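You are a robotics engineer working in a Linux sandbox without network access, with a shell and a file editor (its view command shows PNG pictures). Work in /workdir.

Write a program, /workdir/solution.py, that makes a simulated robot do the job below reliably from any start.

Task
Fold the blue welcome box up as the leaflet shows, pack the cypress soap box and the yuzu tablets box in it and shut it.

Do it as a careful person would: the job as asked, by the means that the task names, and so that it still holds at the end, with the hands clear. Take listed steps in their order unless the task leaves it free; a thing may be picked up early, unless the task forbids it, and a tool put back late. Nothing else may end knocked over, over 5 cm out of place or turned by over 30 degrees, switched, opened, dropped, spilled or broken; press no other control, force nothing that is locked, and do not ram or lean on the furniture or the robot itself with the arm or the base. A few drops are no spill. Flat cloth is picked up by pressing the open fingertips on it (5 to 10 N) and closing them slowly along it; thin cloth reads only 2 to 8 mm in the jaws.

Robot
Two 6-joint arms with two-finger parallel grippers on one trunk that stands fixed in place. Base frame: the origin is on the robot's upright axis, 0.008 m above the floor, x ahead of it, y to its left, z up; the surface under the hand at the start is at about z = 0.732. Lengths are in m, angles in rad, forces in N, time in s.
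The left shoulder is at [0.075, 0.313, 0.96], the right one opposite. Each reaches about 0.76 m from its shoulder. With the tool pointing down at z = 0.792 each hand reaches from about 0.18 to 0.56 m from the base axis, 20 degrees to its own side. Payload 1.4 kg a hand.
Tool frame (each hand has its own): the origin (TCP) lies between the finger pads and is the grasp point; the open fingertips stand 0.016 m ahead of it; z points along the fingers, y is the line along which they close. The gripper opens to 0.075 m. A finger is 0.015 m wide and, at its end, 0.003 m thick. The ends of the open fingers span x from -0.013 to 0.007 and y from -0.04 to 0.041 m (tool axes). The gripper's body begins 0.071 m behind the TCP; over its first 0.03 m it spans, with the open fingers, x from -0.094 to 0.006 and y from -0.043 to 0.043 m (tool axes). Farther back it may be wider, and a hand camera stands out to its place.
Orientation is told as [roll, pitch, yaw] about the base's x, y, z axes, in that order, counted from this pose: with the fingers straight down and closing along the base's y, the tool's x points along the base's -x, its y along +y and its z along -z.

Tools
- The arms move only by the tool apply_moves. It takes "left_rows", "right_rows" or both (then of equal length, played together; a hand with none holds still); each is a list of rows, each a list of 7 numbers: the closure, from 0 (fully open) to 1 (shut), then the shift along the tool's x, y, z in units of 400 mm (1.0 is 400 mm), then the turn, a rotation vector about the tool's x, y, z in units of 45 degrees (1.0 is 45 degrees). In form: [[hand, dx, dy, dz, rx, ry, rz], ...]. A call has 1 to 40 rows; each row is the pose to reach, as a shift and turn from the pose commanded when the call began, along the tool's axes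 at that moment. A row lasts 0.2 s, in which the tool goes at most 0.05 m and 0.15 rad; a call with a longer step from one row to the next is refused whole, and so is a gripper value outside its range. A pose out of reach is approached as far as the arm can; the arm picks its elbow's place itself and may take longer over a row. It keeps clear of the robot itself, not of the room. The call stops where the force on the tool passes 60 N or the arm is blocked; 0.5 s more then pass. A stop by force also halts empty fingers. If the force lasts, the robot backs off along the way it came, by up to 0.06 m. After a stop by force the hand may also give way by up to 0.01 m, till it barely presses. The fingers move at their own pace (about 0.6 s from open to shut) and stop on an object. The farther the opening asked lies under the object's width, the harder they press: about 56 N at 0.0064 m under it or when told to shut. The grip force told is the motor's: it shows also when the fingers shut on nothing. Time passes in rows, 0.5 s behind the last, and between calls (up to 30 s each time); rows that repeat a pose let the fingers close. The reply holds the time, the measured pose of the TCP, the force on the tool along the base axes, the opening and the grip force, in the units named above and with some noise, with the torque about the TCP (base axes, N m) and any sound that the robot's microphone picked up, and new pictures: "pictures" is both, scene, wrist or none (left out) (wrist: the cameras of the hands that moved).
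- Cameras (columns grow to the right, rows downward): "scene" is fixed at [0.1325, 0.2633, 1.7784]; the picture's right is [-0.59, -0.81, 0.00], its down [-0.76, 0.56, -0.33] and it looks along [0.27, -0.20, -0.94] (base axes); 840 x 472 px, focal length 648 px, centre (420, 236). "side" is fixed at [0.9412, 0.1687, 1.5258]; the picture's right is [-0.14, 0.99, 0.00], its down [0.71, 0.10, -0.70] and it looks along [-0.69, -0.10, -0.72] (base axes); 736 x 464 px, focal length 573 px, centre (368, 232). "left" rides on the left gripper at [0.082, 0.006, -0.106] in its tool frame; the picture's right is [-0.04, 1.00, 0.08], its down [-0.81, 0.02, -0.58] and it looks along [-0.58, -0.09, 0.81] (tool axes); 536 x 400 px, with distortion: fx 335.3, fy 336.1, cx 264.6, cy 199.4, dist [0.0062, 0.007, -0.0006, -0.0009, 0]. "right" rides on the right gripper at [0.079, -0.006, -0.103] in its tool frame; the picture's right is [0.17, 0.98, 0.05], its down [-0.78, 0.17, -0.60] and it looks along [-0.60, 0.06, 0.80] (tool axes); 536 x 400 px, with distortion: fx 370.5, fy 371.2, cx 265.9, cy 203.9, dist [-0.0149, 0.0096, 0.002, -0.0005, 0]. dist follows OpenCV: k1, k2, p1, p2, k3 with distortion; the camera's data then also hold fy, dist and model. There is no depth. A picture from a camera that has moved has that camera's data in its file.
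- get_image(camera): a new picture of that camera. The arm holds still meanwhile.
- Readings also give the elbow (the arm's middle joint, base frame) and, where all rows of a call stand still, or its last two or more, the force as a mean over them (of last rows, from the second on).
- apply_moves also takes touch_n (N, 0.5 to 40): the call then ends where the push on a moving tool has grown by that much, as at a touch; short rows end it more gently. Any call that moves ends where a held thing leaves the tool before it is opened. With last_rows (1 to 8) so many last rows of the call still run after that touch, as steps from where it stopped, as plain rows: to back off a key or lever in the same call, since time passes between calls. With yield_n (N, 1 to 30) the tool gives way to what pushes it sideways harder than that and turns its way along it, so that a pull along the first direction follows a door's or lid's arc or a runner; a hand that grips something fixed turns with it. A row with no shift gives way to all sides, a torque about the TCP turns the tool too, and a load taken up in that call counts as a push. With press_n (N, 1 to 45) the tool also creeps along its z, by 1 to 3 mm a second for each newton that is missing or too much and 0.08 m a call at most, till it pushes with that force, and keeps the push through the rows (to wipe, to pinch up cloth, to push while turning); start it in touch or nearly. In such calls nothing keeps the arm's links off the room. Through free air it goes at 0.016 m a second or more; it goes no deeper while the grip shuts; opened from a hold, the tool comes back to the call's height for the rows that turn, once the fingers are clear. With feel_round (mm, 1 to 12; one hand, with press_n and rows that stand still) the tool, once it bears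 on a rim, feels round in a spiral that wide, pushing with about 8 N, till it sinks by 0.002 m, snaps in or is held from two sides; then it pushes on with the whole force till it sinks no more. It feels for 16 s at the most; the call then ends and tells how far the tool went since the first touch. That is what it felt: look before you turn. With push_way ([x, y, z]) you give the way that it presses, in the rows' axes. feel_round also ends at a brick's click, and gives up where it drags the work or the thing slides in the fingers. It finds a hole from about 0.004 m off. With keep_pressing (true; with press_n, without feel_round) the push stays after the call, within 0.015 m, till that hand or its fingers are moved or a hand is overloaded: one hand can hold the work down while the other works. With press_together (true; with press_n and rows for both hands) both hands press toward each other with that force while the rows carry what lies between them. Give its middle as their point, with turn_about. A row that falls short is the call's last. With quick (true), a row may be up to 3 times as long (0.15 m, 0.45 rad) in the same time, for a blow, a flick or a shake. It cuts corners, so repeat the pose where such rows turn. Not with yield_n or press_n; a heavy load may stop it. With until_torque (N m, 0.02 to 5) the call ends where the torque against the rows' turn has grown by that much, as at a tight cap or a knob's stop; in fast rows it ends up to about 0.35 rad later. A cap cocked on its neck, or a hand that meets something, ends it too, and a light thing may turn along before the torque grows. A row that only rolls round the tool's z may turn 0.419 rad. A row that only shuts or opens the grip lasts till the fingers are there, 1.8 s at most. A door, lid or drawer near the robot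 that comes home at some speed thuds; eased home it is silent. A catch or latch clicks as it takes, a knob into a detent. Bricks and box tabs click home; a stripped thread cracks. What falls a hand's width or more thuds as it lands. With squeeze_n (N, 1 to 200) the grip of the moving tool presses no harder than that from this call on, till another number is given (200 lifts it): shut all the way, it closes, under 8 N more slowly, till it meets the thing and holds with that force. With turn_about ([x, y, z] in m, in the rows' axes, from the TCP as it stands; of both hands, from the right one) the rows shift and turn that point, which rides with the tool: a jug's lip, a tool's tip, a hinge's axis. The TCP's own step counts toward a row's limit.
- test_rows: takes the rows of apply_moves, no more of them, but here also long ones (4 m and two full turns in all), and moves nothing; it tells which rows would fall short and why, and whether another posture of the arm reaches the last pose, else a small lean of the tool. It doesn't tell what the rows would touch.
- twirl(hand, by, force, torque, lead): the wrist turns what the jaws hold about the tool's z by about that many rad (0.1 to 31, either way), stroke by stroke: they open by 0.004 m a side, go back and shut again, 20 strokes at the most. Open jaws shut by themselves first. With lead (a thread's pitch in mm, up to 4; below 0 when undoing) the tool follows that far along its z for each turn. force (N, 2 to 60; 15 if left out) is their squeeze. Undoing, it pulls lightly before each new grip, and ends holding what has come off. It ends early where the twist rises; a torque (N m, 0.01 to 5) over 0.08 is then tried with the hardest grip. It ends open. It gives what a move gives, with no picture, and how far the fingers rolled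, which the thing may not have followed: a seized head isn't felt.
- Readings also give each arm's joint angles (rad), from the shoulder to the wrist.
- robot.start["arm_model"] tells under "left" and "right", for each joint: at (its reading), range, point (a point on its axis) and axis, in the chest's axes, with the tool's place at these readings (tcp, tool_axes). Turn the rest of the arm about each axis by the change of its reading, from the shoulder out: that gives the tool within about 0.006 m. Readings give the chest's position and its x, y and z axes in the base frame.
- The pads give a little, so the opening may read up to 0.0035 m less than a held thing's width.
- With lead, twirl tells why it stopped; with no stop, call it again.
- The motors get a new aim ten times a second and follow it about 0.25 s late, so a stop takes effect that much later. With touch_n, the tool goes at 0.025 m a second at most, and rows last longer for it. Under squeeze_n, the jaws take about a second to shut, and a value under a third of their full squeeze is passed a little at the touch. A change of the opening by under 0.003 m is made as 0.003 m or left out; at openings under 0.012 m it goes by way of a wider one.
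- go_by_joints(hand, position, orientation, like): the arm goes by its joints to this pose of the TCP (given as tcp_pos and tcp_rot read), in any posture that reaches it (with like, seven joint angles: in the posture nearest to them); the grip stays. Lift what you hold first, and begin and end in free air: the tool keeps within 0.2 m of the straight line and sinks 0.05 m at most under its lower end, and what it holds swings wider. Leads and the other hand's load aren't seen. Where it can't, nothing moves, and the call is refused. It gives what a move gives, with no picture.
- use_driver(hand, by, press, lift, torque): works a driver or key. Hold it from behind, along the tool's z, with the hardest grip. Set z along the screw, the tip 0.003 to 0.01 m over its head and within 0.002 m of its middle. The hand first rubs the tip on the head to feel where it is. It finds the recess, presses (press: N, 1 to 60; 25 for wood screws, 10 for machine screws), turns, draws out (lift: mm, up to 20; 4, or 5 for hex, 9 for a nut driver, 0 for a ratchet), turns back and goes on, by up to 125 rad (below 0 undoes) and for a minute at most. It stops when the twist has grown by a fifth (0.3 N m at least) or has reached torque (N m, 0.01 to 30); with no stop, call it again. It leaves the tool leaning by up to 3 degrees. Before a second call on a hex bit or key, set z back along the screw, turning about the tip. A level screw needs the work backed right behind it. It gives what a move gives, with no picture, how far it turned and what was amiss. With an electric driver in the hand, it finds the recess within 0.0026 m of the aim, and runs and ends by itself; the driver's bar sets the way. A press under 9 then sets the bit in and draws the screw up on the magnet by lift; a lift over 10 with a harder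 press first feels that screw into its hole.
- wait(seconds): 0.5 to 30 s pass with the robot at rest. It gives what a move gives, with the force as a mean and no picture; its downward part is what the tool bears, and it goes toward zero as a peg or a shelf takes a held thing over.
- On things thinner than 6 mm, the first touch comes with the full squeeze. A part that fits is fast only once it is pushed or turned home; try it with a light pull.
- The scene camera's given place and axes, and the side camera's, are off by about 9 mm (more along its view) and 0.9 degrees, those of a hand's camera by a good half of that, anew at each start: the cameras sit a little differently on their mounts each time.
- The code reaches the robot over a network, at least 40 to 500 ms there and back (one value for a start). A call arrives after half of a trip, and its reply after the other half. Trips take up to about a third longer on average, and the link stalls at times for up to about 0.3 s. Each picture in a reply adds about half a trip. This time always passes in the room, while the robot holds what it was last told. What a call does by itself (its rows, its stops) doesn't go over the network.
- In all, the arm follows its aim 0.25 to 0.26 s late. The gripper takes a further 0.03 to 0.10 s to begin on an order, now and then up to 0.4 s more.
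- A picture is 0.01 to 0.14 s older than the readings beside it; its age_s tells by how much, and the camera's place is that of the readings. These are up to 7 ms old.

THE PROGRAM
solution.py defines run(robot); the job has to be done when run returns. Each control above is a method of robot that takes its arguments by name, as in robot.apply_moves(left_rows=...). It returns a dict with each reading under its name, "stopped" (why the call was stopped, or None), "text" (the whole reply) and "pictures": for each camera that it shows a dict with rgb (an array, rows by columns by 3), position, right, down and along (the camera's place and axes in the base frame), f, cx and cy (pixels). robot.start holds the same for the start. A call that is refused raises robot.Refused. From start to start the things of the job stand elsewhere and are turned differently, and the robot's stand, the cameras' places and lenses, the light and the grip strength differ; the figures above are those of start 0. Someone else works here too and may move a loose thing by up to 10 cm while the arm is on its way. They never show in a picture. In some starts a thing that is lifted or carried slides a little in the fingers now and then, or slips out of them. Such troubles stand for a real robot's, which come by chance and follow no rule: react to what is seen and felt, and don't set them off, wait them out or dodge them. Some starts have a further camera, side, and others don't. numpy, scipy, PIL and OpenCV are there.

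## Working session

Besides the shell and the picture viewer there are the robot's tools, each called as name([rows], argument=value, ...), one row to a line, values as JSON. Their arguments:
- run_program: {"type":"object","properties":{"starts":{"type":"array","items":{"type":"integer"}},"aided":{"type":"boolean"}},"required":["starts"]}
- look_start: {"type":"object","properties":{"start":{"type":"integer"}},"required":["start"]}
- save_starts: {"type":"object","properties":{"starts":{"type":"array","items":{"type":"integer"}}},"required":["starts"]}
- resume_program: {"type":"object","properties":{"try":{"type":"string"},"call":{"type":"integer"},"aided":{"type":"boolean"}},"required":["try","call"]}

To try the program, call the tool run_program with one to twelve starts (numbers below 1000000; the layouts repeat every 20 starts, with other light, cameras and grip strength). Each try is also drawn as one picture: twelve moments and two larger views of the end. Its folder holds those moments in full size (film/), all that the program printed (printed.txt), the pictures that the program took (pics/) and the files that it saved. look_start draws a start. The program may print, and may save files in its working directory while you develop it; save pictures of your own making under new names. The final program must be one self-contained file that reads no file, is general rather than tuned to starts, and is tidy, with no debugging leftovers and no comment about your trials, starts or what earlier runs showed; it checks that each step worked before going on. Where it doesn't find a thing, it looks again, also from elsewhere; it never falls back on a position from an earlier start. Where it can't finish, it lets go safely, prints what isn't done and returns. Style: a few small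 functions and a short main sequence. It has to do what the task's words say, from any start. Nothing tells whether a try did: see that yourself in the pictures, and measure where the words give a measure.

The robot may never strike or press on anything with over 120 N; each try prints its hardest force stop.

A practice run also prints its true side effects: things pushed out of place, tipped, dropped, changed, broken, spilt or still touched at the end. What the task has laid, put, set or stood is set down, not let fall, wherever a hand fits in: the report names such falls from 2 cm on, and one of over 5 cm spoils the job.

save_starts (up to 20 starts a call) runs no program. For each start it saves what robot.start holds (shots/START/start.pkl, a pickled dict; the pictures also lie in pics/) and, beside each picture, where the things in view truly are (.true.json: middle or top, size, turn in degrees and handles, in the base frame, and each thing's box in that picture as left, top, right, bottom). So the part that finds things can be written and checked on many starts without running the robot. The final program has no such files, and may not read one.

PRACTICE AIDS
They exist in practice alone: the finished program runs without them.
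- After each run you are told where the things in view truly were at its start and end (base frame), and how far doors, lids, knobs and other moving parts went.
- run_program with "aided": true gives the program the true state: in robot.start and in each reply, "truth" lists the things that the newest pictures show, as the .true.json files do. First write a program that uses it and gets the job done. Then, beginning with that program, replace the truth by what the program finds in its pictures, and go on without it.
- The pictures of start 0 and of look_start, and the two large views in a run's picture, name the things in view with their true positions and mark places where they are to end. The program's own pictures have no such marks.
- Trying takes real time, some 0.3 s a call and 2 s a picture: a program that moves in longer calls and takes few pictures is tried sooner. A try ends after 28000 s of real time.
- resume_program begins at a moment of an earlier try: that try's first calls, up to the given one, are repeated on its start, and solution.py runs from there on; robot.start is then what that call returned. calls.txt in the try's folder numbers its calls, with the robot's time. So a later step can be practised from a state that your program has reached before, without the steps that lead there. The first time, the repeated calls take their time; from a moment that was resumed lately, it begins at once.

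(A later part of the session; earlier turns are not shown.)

```bash
cd /workdir && cat src/f_items.py src/h_pack.py src/i_shut.py src/z_main.py
```

```text
# ---------------------------------------------------------------- finding the small boxes

LENGTHS, WIDTHS, HEIGHT = range(68, 101, 4), range(44, 57, 4), 17.
Item = namedtuple('Item', 'score place size')


def surfaces(view):
    """A picture's colours on a log scale, how much each pixel looks like wood, and how much like a pale carton."""
    rgb = view.pic['rgb'].astype(np.float32)
    light = rgb.sum(2) + 30
    wood = np.clip((-view.tint / light - .06) / .04, 0, 1)
    pale = np.clip(5 * light / np.average(light, weights=wood + 1e-6) - 2, 0, 1) * (view.blue < .6)
    return np.log(rgb + 30), wood, pale.astype(np.float32)


def edge_maps(image):
    """How clearly an edge runs across the rows, and across the columns, at each cell of an image."""
    down, right = (norm(cv2.Sobel(cv2.blur(image, size), cv2.CV_32F, *order), axis=2) / 8
                   for size, order in (((3, 1), (0, 1)), ((1, 3), (1, 0))))
    return [np.maximum(a - 2 * b - .01, 0) / (a + .02) for a, b in ((down, right), (right, down))]


def item_scores(view, maps, frame, grid):
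    """For each point of a grid, how well a small box along the frame's x fits there, and its best length and width."""
    (colours, wood, pale), camera = maps, inv(frame) @ view.camera
    high, low = (project(view.pic, camera, grid + (0, 0, z)) for z in (HEIGHT, 0))
    inner, outer = (cv2.boxFilter(sample(wood, low), -1, size, normalize=False) for size in ((39, 59), (53, 73)))
    score, sizes = (outer - inner) / (53 * 73 - 39 * 59) * cv2.blur(sample(pale, high), (19, 31)), []
    edges, toward = [edge_maps(sample(colours, uv)) for uv in (high, low)], camera[:3, 3] - grid
    for axis, spans, side in ((0, LENGTHS, WIDTHS[0]), (1, WIDTHS, LENGTHS[0])):
        top, foot = (uniform_filter1d(m[axis], int(side / CELL) + 1, 1 - axis) for m in edges)
        ahead, behind = (top + .4 * foot * (s * toward[..., axis] > .15 * toward[..., 2]) for s in (1, -1))
        pairs = np.array([np.roll(ahead, -k, axis) * np.roll(behind, k, axis) for k in np.int32(np.divide(spans, 2 * CELL))])
        score *= np.sqrt(np.abs(pairs.max(0)))
        sizes.append(np.take(spans, pairs.argmax(0)))
    return score, np.stack(sizes, -1)


def apart(items):
    """The items, the clearest first, without those that overlap a clearer one."""
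    kept = []
    for item in sorted(items, key=lambda i: -i.score):
        if all(gap(item.place, other.place)[0] > 55 for other in kept):
            kept.append(item)
    return kept


def find_items(view, centre, reach):
    """What looks like a small box on the table within reach of a point."""
    steps, maps, found = np.arange(-reach - 70, reach + 70, CELL), surfaces(view), []
    grid = np.stack(np.meshgrid(steps, steps, 0., indexing='ij'), -1)[:, :, 0]
    for deg in range(0, 180, 4):
        frame = pose(rz(deg), (*centre[:2], TABLE))
        score, sizes = item_scores(view, maps, frame, grid)
        peaks = (score > .12) & (score == cv2.dilate(score, np.ones((25, 25)))) & (norm(grid, axis=2) < reach)
        found += [Item(s, frame @ pose(p=p), size) for s, p, size in zip(score[peaks], grid[peaks], sizes[peaks])]
    return apart(found)


def spot_items(rig, count):
    """That many small boxes outside of the big one, as the scene camera and the hands' cameras see them together."""
    for way in (AWAY, at(-80, 380, 230, yaw=0, width=OPEN), at(-100, 260, 230, yaw=-30, width=OPEN)):
        rig.park(way)
        scene, seen = rig.view('scene'), []
        for hand in HANDS:
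            seen += [item for view in (scene, rig.view(hand)) for item in find_items(view, (450, 280 * SIDE[hand]), 350)
                     if item.place[1, 3] * SIDE[hand] > 0 and gap(item.place, rig.place)[0] > 80]
        items = apart(item._replace(score=sum(i.score for i in seen if gap(i.place, item.place)[0] < 15)) for item in seen)
        if len(items) >= count and items[count - 1].score > .4:
            return items[:count]
    raise Trouble('a small box is not to be seen')


# ---------------------------------------------------------------- handling the small boxes

def nearer_hand(item):
    return 'left' if item.place[1, 3] > 0 else 'right'


def best_grasp(rig, hand, item):
    """Makes the item's frame that of the next moves; gives the yaw and the leans that reach it best."""
    def ease(grasp):
        room = min(8, *(rig.room(hand, at(0, 0, z, **grasp)) for z in (5, 60)))
        return room - abs(grasp['lean'] - 12) / 10 - abs(grasp['out']) / 3 - at(0, 0, 0, **grasp)[0][:3, 0] @ forward

    rig.frame = item.place
    forward = rig.own(hand, np.eye(4))[:3, 0]
    return max((dict(yaw=yaw, lean=lean, out=out) for yaw in (0, 180) for lean in (0, 12, 22, 32)
                for out in (0, -8, 8, -16, 16)), key=ease)


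def take(rig, hand, item):
    """Grips a small box across its width, looking at it twice on the way down; gives the hand's lean."""
    x, y = item.place[:2, 3] - SHOULDER * (1, SIDE[hand])
    rig.frame = pose(rz(np.degrees(np.arctan2(y, x))), item.place[:3, 3])
    way = max((at(-45 - 1.5 * lean, 0, 130, yaw=0, lean=lean, width=OPEN) for lean in (0, 10, 20, 30)),
              key=lambda way: min(5, rig.room(hand, way)))
    for reach in (120, 25):
        rig.go(hand, way, hold=1)
        found = find_items(rig.view(hand), item.place[:3, 3], reach)
        if not found:
            raise Trouble('a small box is no longer where it was')
        item = found[0]
        grasp = best_grasp(rig, hand, item)
        way = at(0, 0, 60, width=OPEN, **grasp)
    rig.go(hand, [way, at(0, 0, 5, width=OPEN, **grasp)], step=15)
    grip_gently(rig, hand)
    carry_to(rig, hand, [at(0, 0, 20, **grasp)])
    return grasp['lean']


def grip_gently(rig, hand):
    """Narrows the jaws by millimetres till they hold, each time from afar, as their own steps would crush a carton."""
    for width in range(60, 38, -1):
        rig.go(hand, opened(rig.here(hand), width + 6), hold=1, squeeze_n=200)
        rig.go(hand, opened(rig.here(hand), width), hold=2, squeeze_n=6)
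        if rig.arms[hand].grip > 3:
            return


def carry_to(rig, hand, ways, step=25.):
    rig.go(hand, [opened(way, rig.arms[hand].told.effort[0]) for way in ways], step=step)
    if not rig.arms[hand].holds_item():
        raise Trouble('a small box is not in the jaws')


def set_down(rig, hand, way):
    """Lowers what the hand holds till it rests, and lets it go."""
    carry_to(rig, hand, [shifted(way, 0, 0, 12), way] + [pushing(way, 0, 0, -2)] * 3, step=12)
    loose = opened(way, rig.arms[hand].width + 7)
    rig.go(hand, [loose] * 4 + [shifted(loose, 0, 0, 90)], step=20, squeeze_n=200)


def flat_goal(rig):
    """Where the flat blank is to lie: as near to HOME as the leaflet, which stands somewhere behind it, surely allows."""
    ways = np.array([rz(deg)[:, 0] for deg in range(-22, 23, 2)]).T
    behind = np.maximum((np.vstack(outlines(rig.place, {})) @ ways).max(0), 530)
    room = (behind - (np.vstack(outlines(np.eye(4), {})) @ ways).max(0)) / ways[0]
    return min(HOME[0, 3], room.min())


def work_area(rig, x):
    """How far each cell of MAP is from where the blank and the hands will pass."""
    free = np.ones(MAP.shape[:2], np.uint8)
    for s in np.linspace(0, 1, 12):
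        for p in outlines(between(rig.place, pose(p=(x, 0, TABLE)), s), {}):
            cv2.fillConvexPoly(free, cells(p), 0)
    for near, far, side in ((x - 110, 480, 200), (x - 55, 435, 215), (325, 375, 260), (x, max(x + 261, 575), 135)):
        cv2.fillConvexPoly(free, cells(np.array([(near, -side, 0), (near, side, 0), (far, side, 0), (far, -side, 0)])), 0)
    return CELL * cv2.distanceTransform(free, cv2.DIST_L2, 5)


def in_the_way(item, area, margin):
    points = [(a * item.size[0], b * item.size[1], 0) for a in (-.5, 0, .5) for b in (-.5, .5)]
    columns, rows = cells(carry(item.place, points)).T
    return area[rows, columns].min() < margin


def bare_table(view, distance):
    """How far each cell of MAP is from the table's rim and from other things than the small box at that distance."""
    colours, wood, pale = (cv2.blur(view.from_above(m, TABLE), (3, 3)) for m in surfaces(view))
    ring, table = (distance > 60) & (distance < 90), wood * pale > .3
    if table[ring].mean() < .3:
        return np.zeros_like(wood)
    change = colours - np.median(colours[ring & table], 0)
    steep = cv2.morphologyEx(colours, cv2.MORPH_GRADIENT, np.ones((3, 3))).max(2)
    odd = ((np.ptp(change, axis=2) > .2) | (np.abs(change.mean(2)) > .4) | (steep > .1)) & (distance > 62)
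    _, marks, sizes, _ = cv2.connectedComponentsWithStats(np.uint8(odd))
    room = CELL * cv2.distanceTransform(np.uint8(~odd | (sizes[marks, cv2.CC_STAT_AREA] < 150)), cv2.DIST_L2, 5)
    _, patches = cv2.connectedComponents(np.uint8(room > 12))
    return room * (patches == patches.flat[distance.argmin()])


def free_spot(rig, hand, item, area):
    """A place near a small box that is clear of everything and of the work area, and easy to reach."""
    distance, reach = (norm(MAP[..., :2] - p, axis=2) for p in (item.place[:2, 3], SHOULDER * (1, SIDE[hand])))
    room = np.maximum(*(bare_table(rig.view(camera), distance) for camera in ('scene', hand)))
    clearance = cv2.erode(np.minimum(room, area), np.ones(np.int32(item.size / CELL)))
    merit = np.minimum(clearance, 30) - 100 * (clearance < 12) - distance / 20 - np.maximum(np.abs(reach - 370) - 110, 0) / 4
    if merit.max() < -20:
        raise Trouble('there is no free place for a small box that is in the way')
    return pose(p=MAP.reshape(-1, 3)[merit.argmax()] + (0, 0, TABLE))


def set_aside(rig, item, area):
    hand = nearer_hand(item)
    spot, lean = free_spot(rig, hand, item, area), take(rig, hand, item)
    rig.frame = spot
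    carry_to(rig, hand, [at(0, 0, 20, yaw=0, lean=lean)])
    set_down(rig, hand, at(0, 0, 5, yaw=0, lean=lean))


def make_room(rig):
    """Sets the small boxes aside where they are in the way."""
    rig.goal = flat_goal(rig)
    area = work_area(rig, rig.goal)
    for margin in range(13, 0, -2):
        items = [item for item in spot_items(rig, 2) if in_the_way(item, area, margin)]
        if not items:
            rig.park()
            rig.look()
            return
        attempt(rig, set_aside, items[0], area)
    raise Trouble('a small box stays in the way')


def put_in(rig, item, level):
    """Lays a small box in the tray, on so many others; the hand leans back, so that the wrist clears the open lid."""
    hand = nearer_hand(item)
    lean = take(rig, hand, item)
    rig.frame = rig.place
    carry_to(rig, hand, [at(20, 310, 30, yaw=-20, lean=lean), at(-25, 235, 30, lean=lean)])
    rig.look(hands=[])
    carry_to(rig, hand, [at(0, y, 92, lean=lean, back=14) for y in (200, 0)])
    set_down(rig, hand, at(12, 0, CARD + 11 + level * HEIGHT, lean=lean, back=14))
    rig.go(hand, shifted(rig.here(hand), -15, 150, 20))


def contents(rig):
    """The colour in the middle of the tray, apart from its brightness."""
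    view = rig.view('scene')
    points = carry(rig.place, [[(x, y, 25) for x in range(-10, 31, 2) for y in range(-30, 31, 2)]])
    colour = np.median(sample(surfaces(view)[0], project(view.pic, view.camera, points))[0], 0)
    return colour - colour.mean()


def pack(rig):
    packed = 0
    for _ in range(8):
        item = min(spot_items(rig, 2 - packed), key=lambda i: i.size[0])
        before = contents(rig)
        attempt(rig, put_in, item, packed)
        rig.look()
        packed += int(norm(contents(rig) - before) > .12)
        if packed == 2:
            return
    raise Trouble('a small box could not be put in')


# ---------------------------------------------------------------- shutting

def riding(panel, folds, way):
    """A waypoint whose pose is given over the flat blank, carried along with a panel."""
    return panel_poses({**TRAY, **folds})[panel] @ way[0], way[1]


def fold_wing(rig, hand):
    """Sweeps a wing round with one finger and pinches it toward the lid, which the other finger backs."""
    def way(deg, force=0.):
        point, normal = on('left wing', {**TRAY, 'left wing': deg}, 163, np.interp(deg, (60, 130), (125, 120)), -2.5)
        width = np.interp(deg, (90, 135), (60, 55.5 - point[0]))
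        return at(*point, out=60, width=width, spot=(-5, -width / 2, 0), push=force * normal)

    grip_front(rig, OTHER[hand])
    rig.go(hand, [shifted(way(-25), -30, 90, 30), shifted(way(-25), 0, 40, 15), way(-25)])
    for arc in ((0, 15, 30, 45), (60, 75, 90), (105, 120, 135)):
        rig.go(hand, [way(deg, np.interp(deg, (45, 105, 120, 135), (5, 3, 3, 2))) for deg in arc])
    rig.go(hand, [way(150, 1), way(165)], hold=20)
    rig.go(hand, [way(deg) for deg in (145, 130, 115, 100, 80)])
    rig.go(hand, [shifted(way(80), 0, 60, 20), PARK])
    free_front(rig, OTHER[hand])


def fold_tuck(rig, hand):
    """Takes the tuck flap by its faces and turns it over."""
    def way(deg, lid=0., reach=22., width=0.):
        return riding('tuck', {'tuck': deg, 'lid': lid}, at(209 + reach, 30, 0, out=20, back=-90, width=width))

    now = rig.folds['tuck'], rig.folds['lid']
    rig.go(hand, [shifted(way(*now, 40, 50), 0, 120, 10), way(*now, 40, 50), way(*now, 22, 50)])
    rig.go(hand, way(*now, 22, 16), hold=2)
    rig.go(hand, way(*now), hold=3, squeeze_n=30)
    rig.go(hand, [way(deg, -deg / 7.5) for deg in np.linspace(now[0] + 10, 95, 8)], hold=20)
    rig.go(hand, [way(deg, (58 - deg) / 2.9) for deg in np.linspace(95, 58, 4)], hold=1)
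    rig.go(hand, [way(58, 0, 22, 30)] * 3 + [way(58, 0, 70, 30), way(20, 0, 70, 30)], squeeze_n=200)


def ridge_way(lid, tuck, slack=0., down=0., ahead=0., reach=36.):
    """The open jaws astride the fold between the lid and the tuck flap, with a fingertip on each."""
    near = on('tuck', {'tuck': tuck}, 209 + reach, 10, -CARD / 2)[0] - (0, 0, CARD / 2)
    tilt = np.interp(lid, (0, 25), (np.interp(tuck, (60, 110), (-5, 5)), 30))
    width = (near[2] + CARD / 2) / cos(tilt) + slack
    return riding('lid', {'lid': lid},
                  at(*near, out=20, back=-89 - tilt, width=width, spot=(6.5, -width / 2, 0), push=(ahead, 0, -down)))


def felt_folds(rig, hand):
    """The angles of the lid and the tuck flap, from where the fingertips touch them."""
    def bearing(tip, x, lid):
        ahead, _, up = tip - on('lid', {**TRAY, 'lid': lid}, x, 0, 0)[0]
        return 90 + np.degrees(np.arctan2(-up, -ahead) + CARD / 2 / np.hypot(up, ahead))

    arm = rig.arms[hand]
    near, far = carry(rig.own(hand, arm.tip()), [(6.5, s * arm.width / 2, 0) for s in (-1, 1)])
    lid = bearing(far, 109.5, 0)
    return lid, bearing(near, 209, lid) - lid


def lower_ridge(rig, hand):
    """Leads the lid down by its ridge till the tuck flap is in; the push sets the one's angle, the opening the other's."""
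    drag = pinch = 0.
    for lid in (4, 12, 20, 26, 32, 38, 44, 50, 55, 60, 64, 68, 72):
        tuck = np.interp(lid, (12, 32), (105, 116))
        way = ridge_way(lid, tuck, 0, np.interp(lid, (0, 60), (5, 3)) + drag * sin(lid), 2 * sin(lid) - drag * cos(lid))
        rig.go(hand, opened(way, way[1][0] - pinch))
        felt = felt_folds(rig, hand)
        if felt[0] > 66:
            break
        if lid >= 20:
            drag, pinch = np.clip((drag, pinch) + np.subtract((lid, tuck), felt) * (.15, .3), (-2, 0), (8, 12))


def lid_way(deg, force=0., width=65., tilt=0.):
    """The far fingertip on the lid."""
    point, normal = on('lid', {**TRAY, 'lid': deg}, 175.5, 10, -2)
    return at(*point, out=20, back=tilt, width=width, spot=(6.5, width / 2, 0), push=force * normal)


def hold_side(rig, hand):
    """Presses the box on the table by the top of a side wall, where the hand is out of the lid's way."""
    hold(rig, hand, at(0, 90, 61, yaw=0, out=35, push=(0, 0, -28)))
    rig.look(hands=[OTHER[hand]])


def open_lid(rig, hand):
    """Pushes a lid whose tuck flap has missed back up, and beyond, so that it stays upright."""
    def way(lid):
        edge = on('tuck', {**TRAY, 'lid': lid, 'tuck': rig.folds['tuck']}, 261, 10, 0)[0]
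        return at(*edge - (3, 0, 14), out=20, push=(2, 0, 0))

    hold_side(rig, OTHER[hand])
    ways = [way(lid) for lid in np.linspace(rig.folds['lid'] + 5, -42, 12)]
    rig.go(hand, [shifted(ways[0], -30, 0, z) for z in (70, 0)])
    rig.go(hand, ways, hold=20)
    rig.go(hand, [*ways[:-6:-1], shifted(ways[-5], -90, 0, 20), PARK])
    let_go(rig, OTHER[hand])


def press_lid(rig, hand, *approach):
    """Presses the lid home, once its tuck flap is in."""
    rig.go(hand, [*approach, lid_way(90, 5)])
    rig.go(hand, lid_way(90, 12), hold=30)
    rig.go(hand, [shifted(lid_way(90), 0, 0, z) for z in (0, 15)], step=4)
    rig.go(hand, shifted(lid_way(90), 0, 0, 100))


def close_lid(rig, hand):
    """Brings the lid down with the tuck flap bent in, so that it passes behind the front wall."""
    hold_side(rig, OTHER[hand])
    if rig.folds['tuck'] < 40:
        fold_tuck(rig, hand)
    else:
        rig.go(hand, shifted(ridge_way(0, 30, 35), 0, 120, 30))
    rig.go(hand, ridge_way(0, 30, 35, reach=40))
    rig.go(hand, [ridge_way(0, deg, 12, 5, 1) for deg in (60, 75, 90)])
    lower_ridge(rig, hand)
    rig.go(hand, lid_way(73, 3, 38, 28), step=1)
    rig.go(hand, lid_way(76, 4, 44, 15), step=1)
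    rig.go(hand, lid_way(82, 4), step=1.5)
    press_lid(rig, hand)
    let_go(rig, OTHER[hand])


def shut(rig):
    states = [{'lid': lid, 'tuck': tuck} for lid in range(-9, 94, 3) for tuck in (0, 40, 55, 70, min(105, 178 - lid))]
    for _ in range(5):
        if rig.folds['lid'] < 20:
            for hand in HANDS:
                crease(rig, hand + ' wing', 86, 78, fold_wing, hand)
            attempt(rig, close_lid, 'right')
        elif rig.folds['lid'] < 62:
            attempt(rig, open_lid, 'right')
        else:
            attempt(rig, press_lid, 'right', shifted(lid_way(90), 0, 0, 100))
        rig.look(states)
        if rig.folds['lid'] > 86:
            return
    raise Trouble(f"the lid stands open by {90 - rig.folds['lid']:.0f} degrees")


# ---------------------------------------------------------------- the job

STEPS = [('finding the box', calibrate), ('making room', make_room), ('raising the front and back walls', raise_walls),
         ('folding the ears in', fold_ears), ('rolling the side walls', roll_sides), ('packing', pack),
         ('shutting the lid', shut)]


def run(robot):
    rig = Rig(robot)
    for n, (_, step) in enumerate(STEPS):
        try:
            step(rig)
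        except (Trouble, robot.Refused) as trouble:
            print(f"Stopped, since {trouble}. Not done: {', '.join(name for name, _ in STEPS[n:])}.")
            with suppress(Trouble, robot.Refused):
                rig.retreat()
            return
    print('The box is folded, packed and shut.')
```

```bash
cd /workdir && awk '$2>=505 && $2<=545' runs/094_start49/trace.txt | cut -c1-260
```

```text
1 505 fold_wing+10 lid=-2 rw=130|| r 41,63,109 e1,3,0
1 506 fold_wing+11 rw=157|| r 49,57,109 e1,8,0
1 507 fold_wing+12 rw=81|| r 39,95,106 e-4,0,-3
1 508 fold_wing+13 || r -104,226,174 e1,1,-1
1 509 free_front+2 |box -2,-3,0| l -54,45,24 e-1,0,-1 w2
1 510 free_front+3 |box -2,-3,0| l -107,224,173 e-2,-1,-2
1 511 park+2 |box -2,-3,0| l -106,223,175 e-1,-2,0 r -104,226,173 e1,1,-2
0 514   look 384,-3,0 e0,2,1 rw81+1
0 514 fold_wing right
1 515 grip_front+3 || l -51,45,29 e1,0,4
1 516 grip_front+4 || l -52,46,28 e0,1,3 w2
1 517 grip_front+5 || l -52,45,28 e1,0,3 w2
1 518 grip_front+9 || l -53,46,26 e0,1,1 w2
0 520   look 384,-3,0 e0,2,0 
1 521 fold_wing+8 || r 102,122,108 e-1,0,-1
1 522 fold_wing+10 || r 37,105,106 e-17,-12,-3
1 523 fold_wing+10 rw=90|| r 34,79,111 e-7,-8,2
1 524 fold_wing+10 rw=100|box 6,3,3| r 43,65,111 e3,5,2 w50
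1 525 fold_wing+11 rw=102|box 9,6,5| r 48,59,111 e0,10,3 w50
1 526 fold_wing+12 rw=90|box 6,2,2| r 41,95,109 e-1,1,0
1 527 fold_wing+13 back=90|box 6,2,2| r -105,227,174 e0,2,-1
1 528 free_front+2 || l -52,44,28 e1,-1,3 w2
1 529 free_front+3 || l -108,224,175 e-3,-1,0
1 530 park+2 || l -106,223,176 e-1,-2,1 r -105,227,174 e0,2,-1
0 533   look 385,-3,1 e0,3,0 rw90+0
0 533 close_lid right
1 534 hold+3 |box 0,-3,0| l -1,91,73 e-1,1,1
0 535 ! hold+4 stopped in row 7 (left hand): the force on the tool passed its limit at 164 N (the readings are from after the stop); the commanded pose is 
1 535 hold+4 |box -1,-3,0| l -30,121,3 e-30,31,-58
0 535 TROUBLE a move has ended early (stopped in row 7 (left hand): the force on the tool passed its limit at 164 N (the readings are from after the stop); the commanded pose is now the measured one)
1 536 retreat+8 |box -1,-3,0| l -31,120,124 e-4,2,-6 r -105,227,174 e0,0,0
1 537 park+2 |box -1,-3,0| l -105,224,171 e0,-1,-4 r -106,226,174 e-1,1,-1
0 537   c 12,0,-91 z3 t0 y 13,-3,90 z22 t0
0 540   look 384,-4,1 e1,2,0 lid-1+1 tuck-0-2
0 540 close_lid right
1 541 hold+3 || l -1,94,68 e-1,4,-4
1 542 hold+4 || l -4,95,51 e-4,5,-10
0 544   look 384,-4,1 e1,2,0 
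1 545 fold_tuck+6 || r 53,30,180 e-1,0,-1
```

```bash
cd /workdir && cat src/b_box.py | head -60; for r in runs/094_start* runs/081_start*; do echo $r; grep -A3 "^0 .* close_lid\|^0 .* open_lid" $r/trace.txt | grep "hold+" | cut -c1-100; done
```

```text
# ---------------------------------------------------------------- the box's shape

CARD = 3.


def cut_blank():
    """name: (parent, a point on the crease, the crease's axis, outline) for each panel of the flat blank."""
    def both(half):
        return half + [(x, -y) for x, y in half[::-1]]

    tuck = [(209, 77.3), (238, 77.3), (246.5, 76), (254.5, 70.8), (259.6, 62.7), (260.9, 54)]
    ear = [(54.8, 90), (54.8, 134.7), (57.8, 137.7), (91.7, 137.7), (106, 113.2), (107.9, 90)]
    wing = [(111.2, 82.2), (117.6, 99.8), (128.1, 112.1), (140, 121.9), (155, 131.1), (185.9, 131.1), (202.4, 82.2)]
    panels = {'floor': (None, (0, 1, 0), both([(51.5, 93.2), (-51.5, 93.2)])),
              'front': ('floor', (0, 1, 0), both([(-51.5, 90), (-109.4, 90)])),
              'back': ('floor', (0, -1, 0), both([(51.5, 90), (109.5, 90)])),
              'lid': ('back', (0, -1, 0), both([(109.5, 82.2), (209, 82.2)])),
              'tuck': ('lid', (0, -1, 0), both(tuck))}
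    for hand, s in SIDE.items():
        for name, parent, outline in (
                ('front ear', 'front', [(-x, y) for x, y in ear]), ('back ear', 'back', ear), ('wing', 'lid', wing),
                ('outer', 'floor', [(-52.8, 93.2), (-52.8, 151.4), (52.8, 151.4), (52.8, 93.2)]),
                ('top', hand + ' outer', [(-49, 151.4), (-49, 158.1), (49, 158.1), (49, 151.4)]),
                ('inner', hand + ' top', [(-48.8, 158.1), (-46, 214.6), (46, 214.6), (48.8, 158.1)])):
            panels[f'{hand} {name}'] = (parent, (s, 0, 0), [(x, s * y) for x, y in outline])
    return {name: (parent, np.r_[outline[0], 0.], axis, np.c_[outline, np.zeros(len(outline))])
            for name, (parent, axis, outline) in panels.items()}


PANELS = cut_blank()


def card_surfaces():
    """The planes that bound the panels (plane, blue or not, panel) and points on their rims (point, tangent, panel)."""
    planes, rims = [], []
    for n, (name, (_, _, _, outline)) in enumerate(PANELS.items()):
        creases = [(p, axis) for other, (parent, p, axis, _) in PANELS.items() if name in (other, parent)]
        planes += [(0, 0, s, -CARD / 2, 1, n) for s in (1, -1)]
        for a, b in zip(outline, np.roll(outline, 1, 0)):
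            along = (b - a) / norm(b - a)
            out = np.cross(along, (0, 0, 1))
            out *= np.sign(out @ (a - outline.mean(0)))
            planes.append((*out, -out @ a, any(norm(np.cross([a - p, b - p], axis)) < .1 for p, axis in creases), n))
            rims += [(*p[:2], s * CARD / 2, *along, n) for s in (1, -1)
                     for p in np.linspace(a, b, int(norm(b - a) / 5) + 2)[1:-1]]
    planes, rims = np.array(planes), np.array(rims)
    return planes[:, :4], planes[:, 4] > 0, planes[:, 5].astype(int), rims[:, :3], rims[:, 3:6], rims[:, 6].astype(int)


PLANES, PLANE_BLUE, PLANE_PANEL, RIM, RIM_ALONG, RIM_PANEL = card_surfaces()


def panel_poses(folds):
    """Each panel's pose in the box frame at these angles of the creases."""
    poses = {None: pose(p=(0, 0, CARD / 2))}
    for name, (parent, point, axis, _) in PANELS.items():
        poses[name] = poses[parent] @ about(point, axis, folds[name]) if folds.get(name) else poses[parent]
    return {name: poses[name] for name in PANELS}
runs/094_start41
1 488 hold+3 || l 1,90,75 e1,0,3
1 489 hold+4 || l -2,94,54 e-2,4,-7
runs/094_start44
1 480 hold+3 || l 1,89,73 e1,-1,1
1 481 hold+4 || l -1,91,55 e-1,1,-6
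runs/094_start47
1 513 hold+3 || l 3,90,76 e3,0,4
1 514 hold+4 || l -3,91,56 e-3,1,-5
runs/094_start48
1 515 hold+3 || l 1,93,74 e1,3,2
1 516 hold+4 || l -3,95,55 e-3,5,-6
runs/094_start49
1 534 hold+3 |box 0,-3,0| l -1,91,73 e-1,1,1
0 535 ! hold+4 stopped in row 7 (left hand): the force on the tool passed its limit at 164 N (the re
1 535 hold+4 |box -1,-3,0| l -30,121,3 e-30,31,-58
1 541 hold+3 || l -1,94,68 e-1,4,-4
1 542 hold+4 || l -4,95,51 e-4,5,-10
runs/094_start55
runs/094_start56
1 529 hold+3 || l 2,91,72 e2,1,0
1 530 hold+4 || l -3,92,55 e-3,2,-6
runs/094_start59
1 542 hold+3 || l 1,92,75 e1,2,3
1 543 hold+4 || l -6,94,56 e-6,4,-5
runs/094_start60
1 531 hold+3 || l 0,91,73 e0,1,1
1 532 hold+4 || l -3,94,54 e-3,4,-7
runs/094_start65
1 515 hold+3 || l 2,90,75 e2,0,3
1 516 hold+4 || l -2,94,57 e-2,4,-4
runs/094_start66
runs/094_start72
runs/081_start40
1 401 hold+3 || l 2,90,75 e2,0,3
1 402 hold+4 || l -2,93,56 e-2,3,-5
runs/081_start42
1 415 hold+3 || l 2,90,73 e2,0,1
1 416 hold+4 || l -2,92,56 e-2,2,-5
runs/081_start43
1 407 hold+3 || l 1,91,75 e1,1,3
1 408 hold+4 || l -2,93,56 e-2,3,-5
runs/081_start45
runs/081_start46
1 419 hold+3 || l -1,90,75 e-1,0,3
1 420 hold+4 || l -3,92,56 e-3,2,-5
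runs/081_start50
1 420 hold+3 || l 2,91,73 e2,1,1
1 421 hold+4 || l -3,93,55 e-3,3,-6
runs/081_start51
1 464 hold+3 || l 1,91,75 e1,1,3
1 465 hold+4 || l -3,93,55 e-3,3,-6
runs/081_start52
1 439 hold+3 || l 3,91,76 e3,1,4
1 440 hold+4 || l -3,94,54 e-3,4,-7
runs/081_start53
1 527 hold+3 || l 2,89,73 e2,-1,1
1 528 hold+4 || l -3,91,54 e-3,1,-7
runs/081_start54
1 421 hold+3 || l 0,90,74 e0,0,2
1 422 hold+4 || l -4,93,54 e-4,3,-7
runs/081_start57
1 385 hold+3 || l 0,89,73 e0,-1,1
1 386 hold+4 || l -4,92,55 e-4,2,-6
runs/081_start58
```

```bash
cd /workdir && cat dev/hook.py; cat dev/do.sh dev/mk.sh; cat dev/g3.py | head -80
```

```text
# ================================================================ DEV HOOK
import pickle, time, glob, sys, os, traceback
np.set_printoptions(precision=1, suppress=True, linewidth=200)
TN = {'front': 'front wall', 'back': 'back wall', 'lid': 'lid', 'tuck': 'tuck flap'}
for _h in HANDS:
    TN.update({f'{_h} {a}': f'{_h} {b}' for a, b in (('front ear', 'front ear'), ('back ear', 'back ear'), ('outer', 'outer wall'), ('top', 'wall top'), ('inner', 'inner wall'), ('wing', 'lid wing'))})
SL = "slide"
KNOWN = ('time', 'left_', 'right_', 'left joints', 'right joints', 'chest', 'taken', 'stops so far')
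def ints(v): return ','.join(str(int(round(x))) for x in v)
def short(k): return ''.join(w[0] for w in k.split()) if ' ' in k else k
def xyw(m): return np.r_[m[:2, 3], to_vec(m[:3, :3])[2]]
class D:
    log, truth, n, W, rig, shown, lines, states, t0 = [], {}, 0, None, None, {}, [], {}, time.time()
def say(s, level=0):
    D.lines.append((level, D.n, s))
    with open('trace.txt', 'a') as f: f.write(f"{level} {D.n} {s}\n")
def where():
    f = sys._getframe(); o = []
    while f:
        if f.f_code.co_name not in ('where', 'note', 'call', 'play', 'go', 'view', 'run', 'attempt', 'dev_attempt', 'dev_play', 'dev_look', '<listcomp>', '<genexpr>', '<dictcomp>', 'carry_to'):
            return f'{f.f_code.co_name}+{f.f_lineno - f.f_code.co_firstlineno}'
        f = f.f_back
def tfolds(): return {'floor': D.truth.get('blue welcome box', {}).get('tilt', 0), **{k: D.truth.get('blue welcome box ' + v, {}).get('now', 0.) for k, v in TN.items()}}
def tpose(name, deg=0):
    t = D.truth.get(name)
    if t is None: return None
    m = pose(rz(t['yaw'] + deg), (*1000 * np.array(t['centre'][:2]), TABLE))
    return m if D.W is None else D.W @ m
def tbox(): return tpose('blue welcome box', 90)
class Proxy:
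    def __init__(self, robot): self._r, self.start, self.Refused = robot, robot.start, robot.Refused; self.note(robot.start)
    def note(self, reply):
        for t in reply.get('truth') or []: D.truth[t['name']] = t
        for l in reply['text'].split('\n'):
            if not l.startswith(KNOWN): say(f"! {where()} {l.replace('out of reach, approached as far as the arm can', '')[:140]}", int('left the tool' in l))
    def __getattr__(self, k):
        def call(**a):
            if k == 'apply_moves' and any(where().startswith(p) for p in PICS): a['pictures'] = 'both'
            r = getattr(self._r, k)(**a); D.n += 1; self.note(r); D.reply = r
            return r
        return call
def record(rig, kind, **k):
    D.log.append(dict(kind=kind, n=D.n, tag=where(), frame=rig.frame, place=rig.place, folds=dict(rig.folds), tbox=tbox(), tfolds=tfolds(), items={n: (tpose(n), D.truth[n]) for n in D.truth if n.endswith(('soap box', 'tablets box'))},
                      qs={h: a.q for h, a in rig.arms.items()}, ws={h: a.width for h, a in rig.arms.items()}, **k))
_play, _view, _look, _attempt, _spot, _find, _fb = Rig.play, Rig.view, Rig.look, attempt, spot_items, find_items, find_blank
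def dev_play(rig, rows, options):
    last = rows[:40][-1]
    try: return _play(rig, rows, options)
    finally:
        record(rig, 'move')
        for c, p in (D.reply.get('pictures') or {}).items():
            if c != 'side': record(rig, 'pic', cam=c, pic=p, camera=rig.scene if c == 'scene' else rig.arms[c].camera(p))
        f = tfolds(); ch = {k: v for k, v in f.items() if abs(v - D.shown.get(k, 0)) > 1.5}; D.shown.update(ch)
        e = ' '.join(f"{h[0]} {ints(rig.own(h, a.tip())[:2, 3])},{rig.own(h, a.tip())[2, 3]:.{int(where().startswith(SL))}f} e{ints((rig.own(h, a.tip()) - rig.own(h, last[h].tip))[:3, 3])}" + (f" w{a.width:.0f}" if abs(a.width - last[h].effort[0]) > 2 else '') for h, a in rig.arms.items() if h in last)
        b = xyw(inv(rig.place) @ tbox()) if D.truth and D.W is not None else [0]
        say(f"{where()} {' '.join(f'{short(k)}={v:.0f}' for k, v in ch.items())}|{'box ' + ints(b) if max(map(abs, b)) > 2.5 else ''}| {e}" + ''.join(f' {f[k] if k in f else D.reply[k]:.1f}' for k in FINE), 1)
def dev_view(rig, camera):
    v = _view(rig, camera); record(rig, 'pic', cam=camera, pic=v.pic, camera=v.camera); D.log[-1]['tag'] = sys._getframe(1).f_code.co_name + ' ' + sys._getframe(2).f_code.co_name
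    return v
def dev_look(rig, *choices, hands=HANDS):
    before = rig.place, dict(rig.folds); t = time.time()
    try: _look(rig, *choices, hands=hands)
    finally:
        record(rig, 'look', before=before, choices=choices, hands=hands); f = tfolds(); names = {k for c in choices for d in c for k in d} - {'floor'}
        if D.truth: say(f"  look {ints(xyw(rig.place))} e{ints(xyw(inv(tbox()) @ rig.place))} " + ' '.join(f'{short(k)}{f[k]:.0f}{v - f[k]:+.0f}' for k, v in rig.folds.items() if k in names or abs(v - f[k]) > (4 if ' ' not in k else 15) or abs(f[k] - D.lastf.get(k, 0)) > 4))
        else: say(f"  look {ints(xyw(rig.place))} " + ' '.join(f'{short(k)}{v:.0f}' for k, v in rig.folds.items() if k in names))
        D.lastf = f
D.lastf = {}
def snapshot(rig):
    D.states[D.n] = pickle.dumps(dict(time=D.reply.get('time'), step=D.step, W=D.W, truth=D.truth, rig={k: v for k, v in vars(rig).items() if k not in ('robot', 'arms')}, arms={h: dict(vars(a), told=tuple(a.told)) for h, a in rig.arms.items()}))
def dev_attempt(rig, action, *args):
    if action.__name__ == STOP: raise SystemExit
    snapshot(rig); say(f"{action.__name__} {' '.join(str(a) for a in args if isinstance(a, (str, int)))}")
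    def act(*a):
        try: action(*a)
        except Trouble as e: say(f'TROUBLE {e}'); raise
    o = _attempt(rig, act, *args)
    if ONCE: raise SystemExit
    if action.__name__ in ('put_in', 'set_aside', 'close_lid') and D.truth:
        say('  ' + ' '.join(f"{n[0]} {ints(xyw(inv(tbox()) @ tpose(n)))} z{1000 * (t['foot_top_z'][0] - D.truth['blue welcome box']['foot_top_z'][0]):.0f} t{t['tilt']}" for n, t in D.truth.items() if n.endswith(('soap box', 'tablets box'))))
    return o
def item_text(i):
    T = [tpose(n) for n in D.truth if n.endswith(('soap box', 'tablets box'))]
    e = min((xyw(inv(t) @ i.place) for t in T), key=lambda e: norm(e[:2])) if T else None
    return f"{i.score:.2f}@{ints(i.place[:2, 3])}" + (f" e{ints([*e[:2], (e[2] + 90) % 180 - 90])}" if e is not None and norm(e[:2]) < 40 else '')
def spot_items(rig, count):
    o = _spot(rig, count); say('  spot ' + ' | '.join(map(item_text, o))); return o
def find_items(view, centre, reach, *a):
    o = _find(view, centre, reach, *a)
    if reach < 200: say('  near ' + ' | '.join(map(item_text, o[:2])))
    return o
_contents = contents
def contents(rig):
    o = _contents(rig); say('  near c' + ints(100 * o)); return o
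def find_blank(rig):
    _fb(rig); say(f'blank {ints(xyw(rig.place))}')
Rig.play, Rig.view, Rig.look, attempt = dev_play, dev_view, dev_look, dev_attempt
def run(robot):
    first = 0
    try:
        if 'arm_model' in robot.start and not RESUME: rig = Rig(Proxy(robot))
        else:
            S = pickle.load(open(glob.glob(f'/workdir/runs/{RESUME[0]}*')[0] + '/states.pkl', 'rb')); s = pickle.loads(S[RESUME[1]])
            rig = Rig.__new__(Rig); rig.goal = 380.; vars(rig).update(s['rig']); rig.arms = {}; D.W, D.truth, D.n, first = s['W'], s['truth'], RESUME[1], s['step']; D.reply = robot.start; D.shown = tfolds()
            for h, v in s['arms'].items(): rig.arms[h] = Arm.__new__(Arm); vars(rig.arms[h]).update(v, told=Row(*v['told']))
            rig.robot = Proxy(robot); rig.folds.update(FIX)
        D.rig, D.step = rig, first
        if DO: exec(DO, {**globals(), 'rig': rig}); raise SystemExit
        for D.step in range(first, len(STEPS)):
            STEPS[D.step][1](rig)
            if D.step == 0:
                if D.truth: D.W = rig.place @ inv(tbox())
                say('cal ' + ' '.join(f'{ints(a.offsets)} m{ints(a.mount[:3, 3])}' for a in rig.arms.values()) + (f' W{ints(xyw(inv(HOME) @ D.W @ HOME))}' if D.truth else '')); snapshot(rig)
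        say('DONE')
    except Trouble as e: say(f'FAILED {e}')
    except SystemExit: say('STOP')
    except Exception: say('CRASH ' + traceback.format_exc()[-700:].replace('\n', ' // '))
    finally:
        print(D.lines[-1][2], round(time.time() - D.t0), 's')
        pickle.dump(D.states, open('states.pkl', 'wb'))
        pickle.dump(dict(log=D.log, arms={h: dict(vars(a), told=None) for h, a in D.rig.arms.items()}), open('log.pkl', 'wb'))
FIX, ONCE, FINE, DO = {}, False, (), None
#!/bin/bash
# do.sh RUN call [assignments] <<< code : resumes and runs the code with rig
r=$1; n=$2; shift 2; /workdir/dev/mk.sh "RESUME=('$r',$n)" "DO=r'''$(cat)
'''" "$@"
#!/bin/bash
# mk.sh [python assignments: RESUME=('046_start9',120) STOP='pry' PICS=('roll_side',)]
cd /workdir; (cat src/*.py dev/hook.py; echo "RESUME, STOP, PICS = None, None, ()"; for a in "$@"; do echo "$a"; done) > solution.py; python3 -m py_compile solution.py
exec(open('/workdir/dev/pre.py').read())
from scipy.spatial import ConvexHull
def boxp(x,y,z): return np.array([(a,b,c) for a in x for b in y for c in z],float)
def cyl(a,b,r):
    a,b=np.array(a,float),np.array(b,float); d=(b-a)/norm(b-a); u=np.cross(d,[.3,.5,.81]); u/=norm(u); v=np.cross(d,u)
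    return np.array([e+r*(u*np.cos(t)+v*np.sin(t)) for e in(a,b) for t in np.arange(10)*np.pi/5])
def hand_parts(w):
    P=[]
    for s in(1,-1):
        sec=[(0,-5,1.7),(26,-31,6),(45,-50,14.5),(54,-62,18.5),(66,-90,23.7),(82,-90,23.7)]
        for a,b in zip(sec,sec[1:]): P.append(np.vstack([boxp((x,6.5),(s*w/2,s*(w/2+t)),(-h,)) for h,x,t in(a,b)]))
    return P+[boxp((-94,6),(-41,41),(-84,-104)),cyl((-44,0,-104),(-44,0,-215),29),boxp((-20,90),(-4,4),(-131,-139)),boxp((75,105),(-18,18),(-118,-150))]
def arm_parts(arm,q,w):
    arm.q=q; tip=arm.tip(); _,p,ax=arm.forward(q+arm.offsets+arm.bend(q)); p=carry(arm.base,p); a=arm.base[:3,:3]@ax[4]; c=carry(tip,(-44,0,-186)); a=a*np.sign(a@(p[4]-c))
    return [carry(tip,x) for x in hand_parts(w)]+[cyl(c+30*a,c+92*a,31),cyl(c,p[3],28),cyl(p[3],p[2],28)]
def box_parts(B,folds):
    M=panel_poses(folds)
    return {k:carry(B@M[k],np.vstack([v[3]+[0,0,1.5],v[3]-[0,0,1.5]])) for k,v in PANELS.items()}
def draw(parts,az,el,size=(400,330),sc=.95,ctr=(10,0,85),text=''):
    R=(rz(az)@ry(el)); d,r,u=R[:,0],-R[:,1],R[:,2]; W,H=size
    im=np.full((H,W,3),235,np.uint8); zb=np.full((H,W),1e9)
    for pts,col in parts:
        q=np.stack([(pts-ctr)@r*sc+W/2,H/2-(pts-ctr)@u*sc,(pts-ctr)@d],1); h=ConvexHull(q)
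        for tri,eq in zip(h.simplices,h.equations):
            if eq[2]>-1e-3: continue
            t=q[tri,:2]; x0,y0=np.maximum(t.min(0).astype(int),0); x1,y1=np.minimum(t.max(0).astype(int)+2,(W,H))
            if x1<=x0 or y1<=y0: continue
            m=np.zeros((y1-y0,x1-x0),np.uint8); cv2.fillConvexPoly(m,np.round((t-(x0,y0))*16).astype(np.int32),1,shift=4)
            X,Y=np.meshgrid(np.arange(x0,x1),np.arange(y0,y1)); z=np.clip(-(eq[0]*X+eq[1]*Y+eq[3])/eq[2],q[tri,2].min(),q[tri,2].max()); m=(m>0)&(z<zb[y0:y1,x0:x1])
            zb[y0:y1,x0:x1][m]=z[m]; im[y0:y1,x0:x1][m]=np.array(col)*(.62+.38*(eq[:3]@[-.4,-.6,-.69]))
    e=np.abs(cv2.Laplacian(np.minimum(zb,2000),cv2.CV_64F))>8; im[e]=im[e]*.55
    cv2.putText(im,text,(3,14),0,.45,(0,0,200),1); return im
def scene(arms,qs,ws,B,folds,F=np.eye(4)):
    P=[(carry(inv(F),x),(120,230,150) if h=='left' else (140,170,255)) for h in HANDS for x in arm_parts(arms[h],qs[h],ws[h])]
    for k,x in box_parts(B,folds).items(): P.append((carry(inv(F),x),(255,210,120) if 'ear' in k or 'wing' in k or k=='tuck' else (255,150,90)))
    return P
VIEWS={'o':(35,30),'p':(-35,30),'f':(0,1),'s':(90,1),'t':(0,89),'l':(-90,1),'b':(150,30)}
A0=Arm(shot(9)[0],'left')
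def cloud(x):
    h=ConvexHull(x); E={tuple(sorted((t[i],t[(i+1)%3]))) for t in h.simplices for i in range(3)}
    return np.vstack([np.linspace(x[a],x[b],int(norm(x[a]-x[b])/2)+2) for a,b in E]),h.equations
def dist(a,b):
    return min((p[0]@q[1][:,:3].T+q[1][:,3]).max(1).min() for p,q in((a,b),(b,a)))
PN=['tip']+['fing']*4+['tip']+['fing']*4+['plate','neck','brk','cam','j5','l4','fore']
def check(way,folds,x=380,y=0,lim=5,name='',pic=None):
    a=A0; a.base=pose(p=(-x,-y,-740)); m,e=way
    q,miss=a.command(m,np.zeros(3),np.array([0.,40,80,50,90,0])); H=arm_parts(a,q,e[0]); B=box_parts(np.eye(4),folds); C=[cloud(h) for h in H]; o=[]
    for k,b in B.items():
        cb=cloud(b); d=[dist(c,cb) if norm(h.mean(0)-b.mean(0))<230 else 99 for h,c in zip(H,C)]
        if min(d)<lim: o.append(f'{short(k)}/{PN[np.argmin(d)]} {min(d):.0f}')
    z=[h[:,2].min() for h in H[10:]]; c=carry(m,(-44,0,-94))+(x,0,740); bd=np.hypot(c[0]-145,max(0,c[2]-880))
    print(name,' '.join(o),f'| low {PN[10+np.argmin(z)]} {min(z):.0f}' if min(z)<25 else '',f'| beam {bd:.0f}' if bd<90 else '',f'| MISS {miss:.0f} q {ints(q)}' if miss>.5 else f'| q {ints(q)}' if np.minimum(q-a.range[:,0],a.range[:,1]-q).min()<6 else '')
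    if pic is not None: pic.append([(h,(120,230,150)) for h in H]+[(b,(255,210,120) if 'ear' in k or 'wing' in k or k=='tuck' else (255,150,90)) for k,b in B.items()])
def sheet(P,vs='os',**k):
    cv2.imwrite('/workdir/v/m.png',np.vstack([np.hstack([draw(p,*VIEWS[v],**k) for p in P]) for v in vs]))

def show(run,ns,vs='os',sc=.95,ctr=(10,0,85),cols=4):
    L=load(run); arms={}; O=[]
    for h,v in L['arms'].items(): arms[h]=Arm.__new__(Arm); vars(arms[h]).update(v)
    for e in L['log']:
        if e['kind']=='move' and e['n'] in ns:
            P=scene(arms,e['qs'],e['ws'],e['tbox'],e['tfolds'],e['tbox'])
            for m,t in e['items'].values():
                s=500*np.array(t['size']); P.append((carry(inv(e['tbox'])@m,boxp((-s[0],s[0]),(-s[1],s[1]),(0,17))),(80,230,230)))
            O+=[draw(P,*VIEWS[v],sc=sc,ctr=ctr,text=f"{e['n']} {e['tag']}") for v in vs]
    grid(O,min(cols,len(O)))
def stiff(way,x=380,y=0):
    a=A0; a.base=pose(p=(-x,-y,-740)); q,_=a.command(way[0],np.zeros(3),np.array([0.,40,80,50,90,0]))
    t,p,ax=a.forward(q); J=np.cross(ax,carry(t,(0,0,TIP))-p).T
    return inv(J@np.diag(1/STIFFNESS+np.radians(SAG))@J.T/1000)
```

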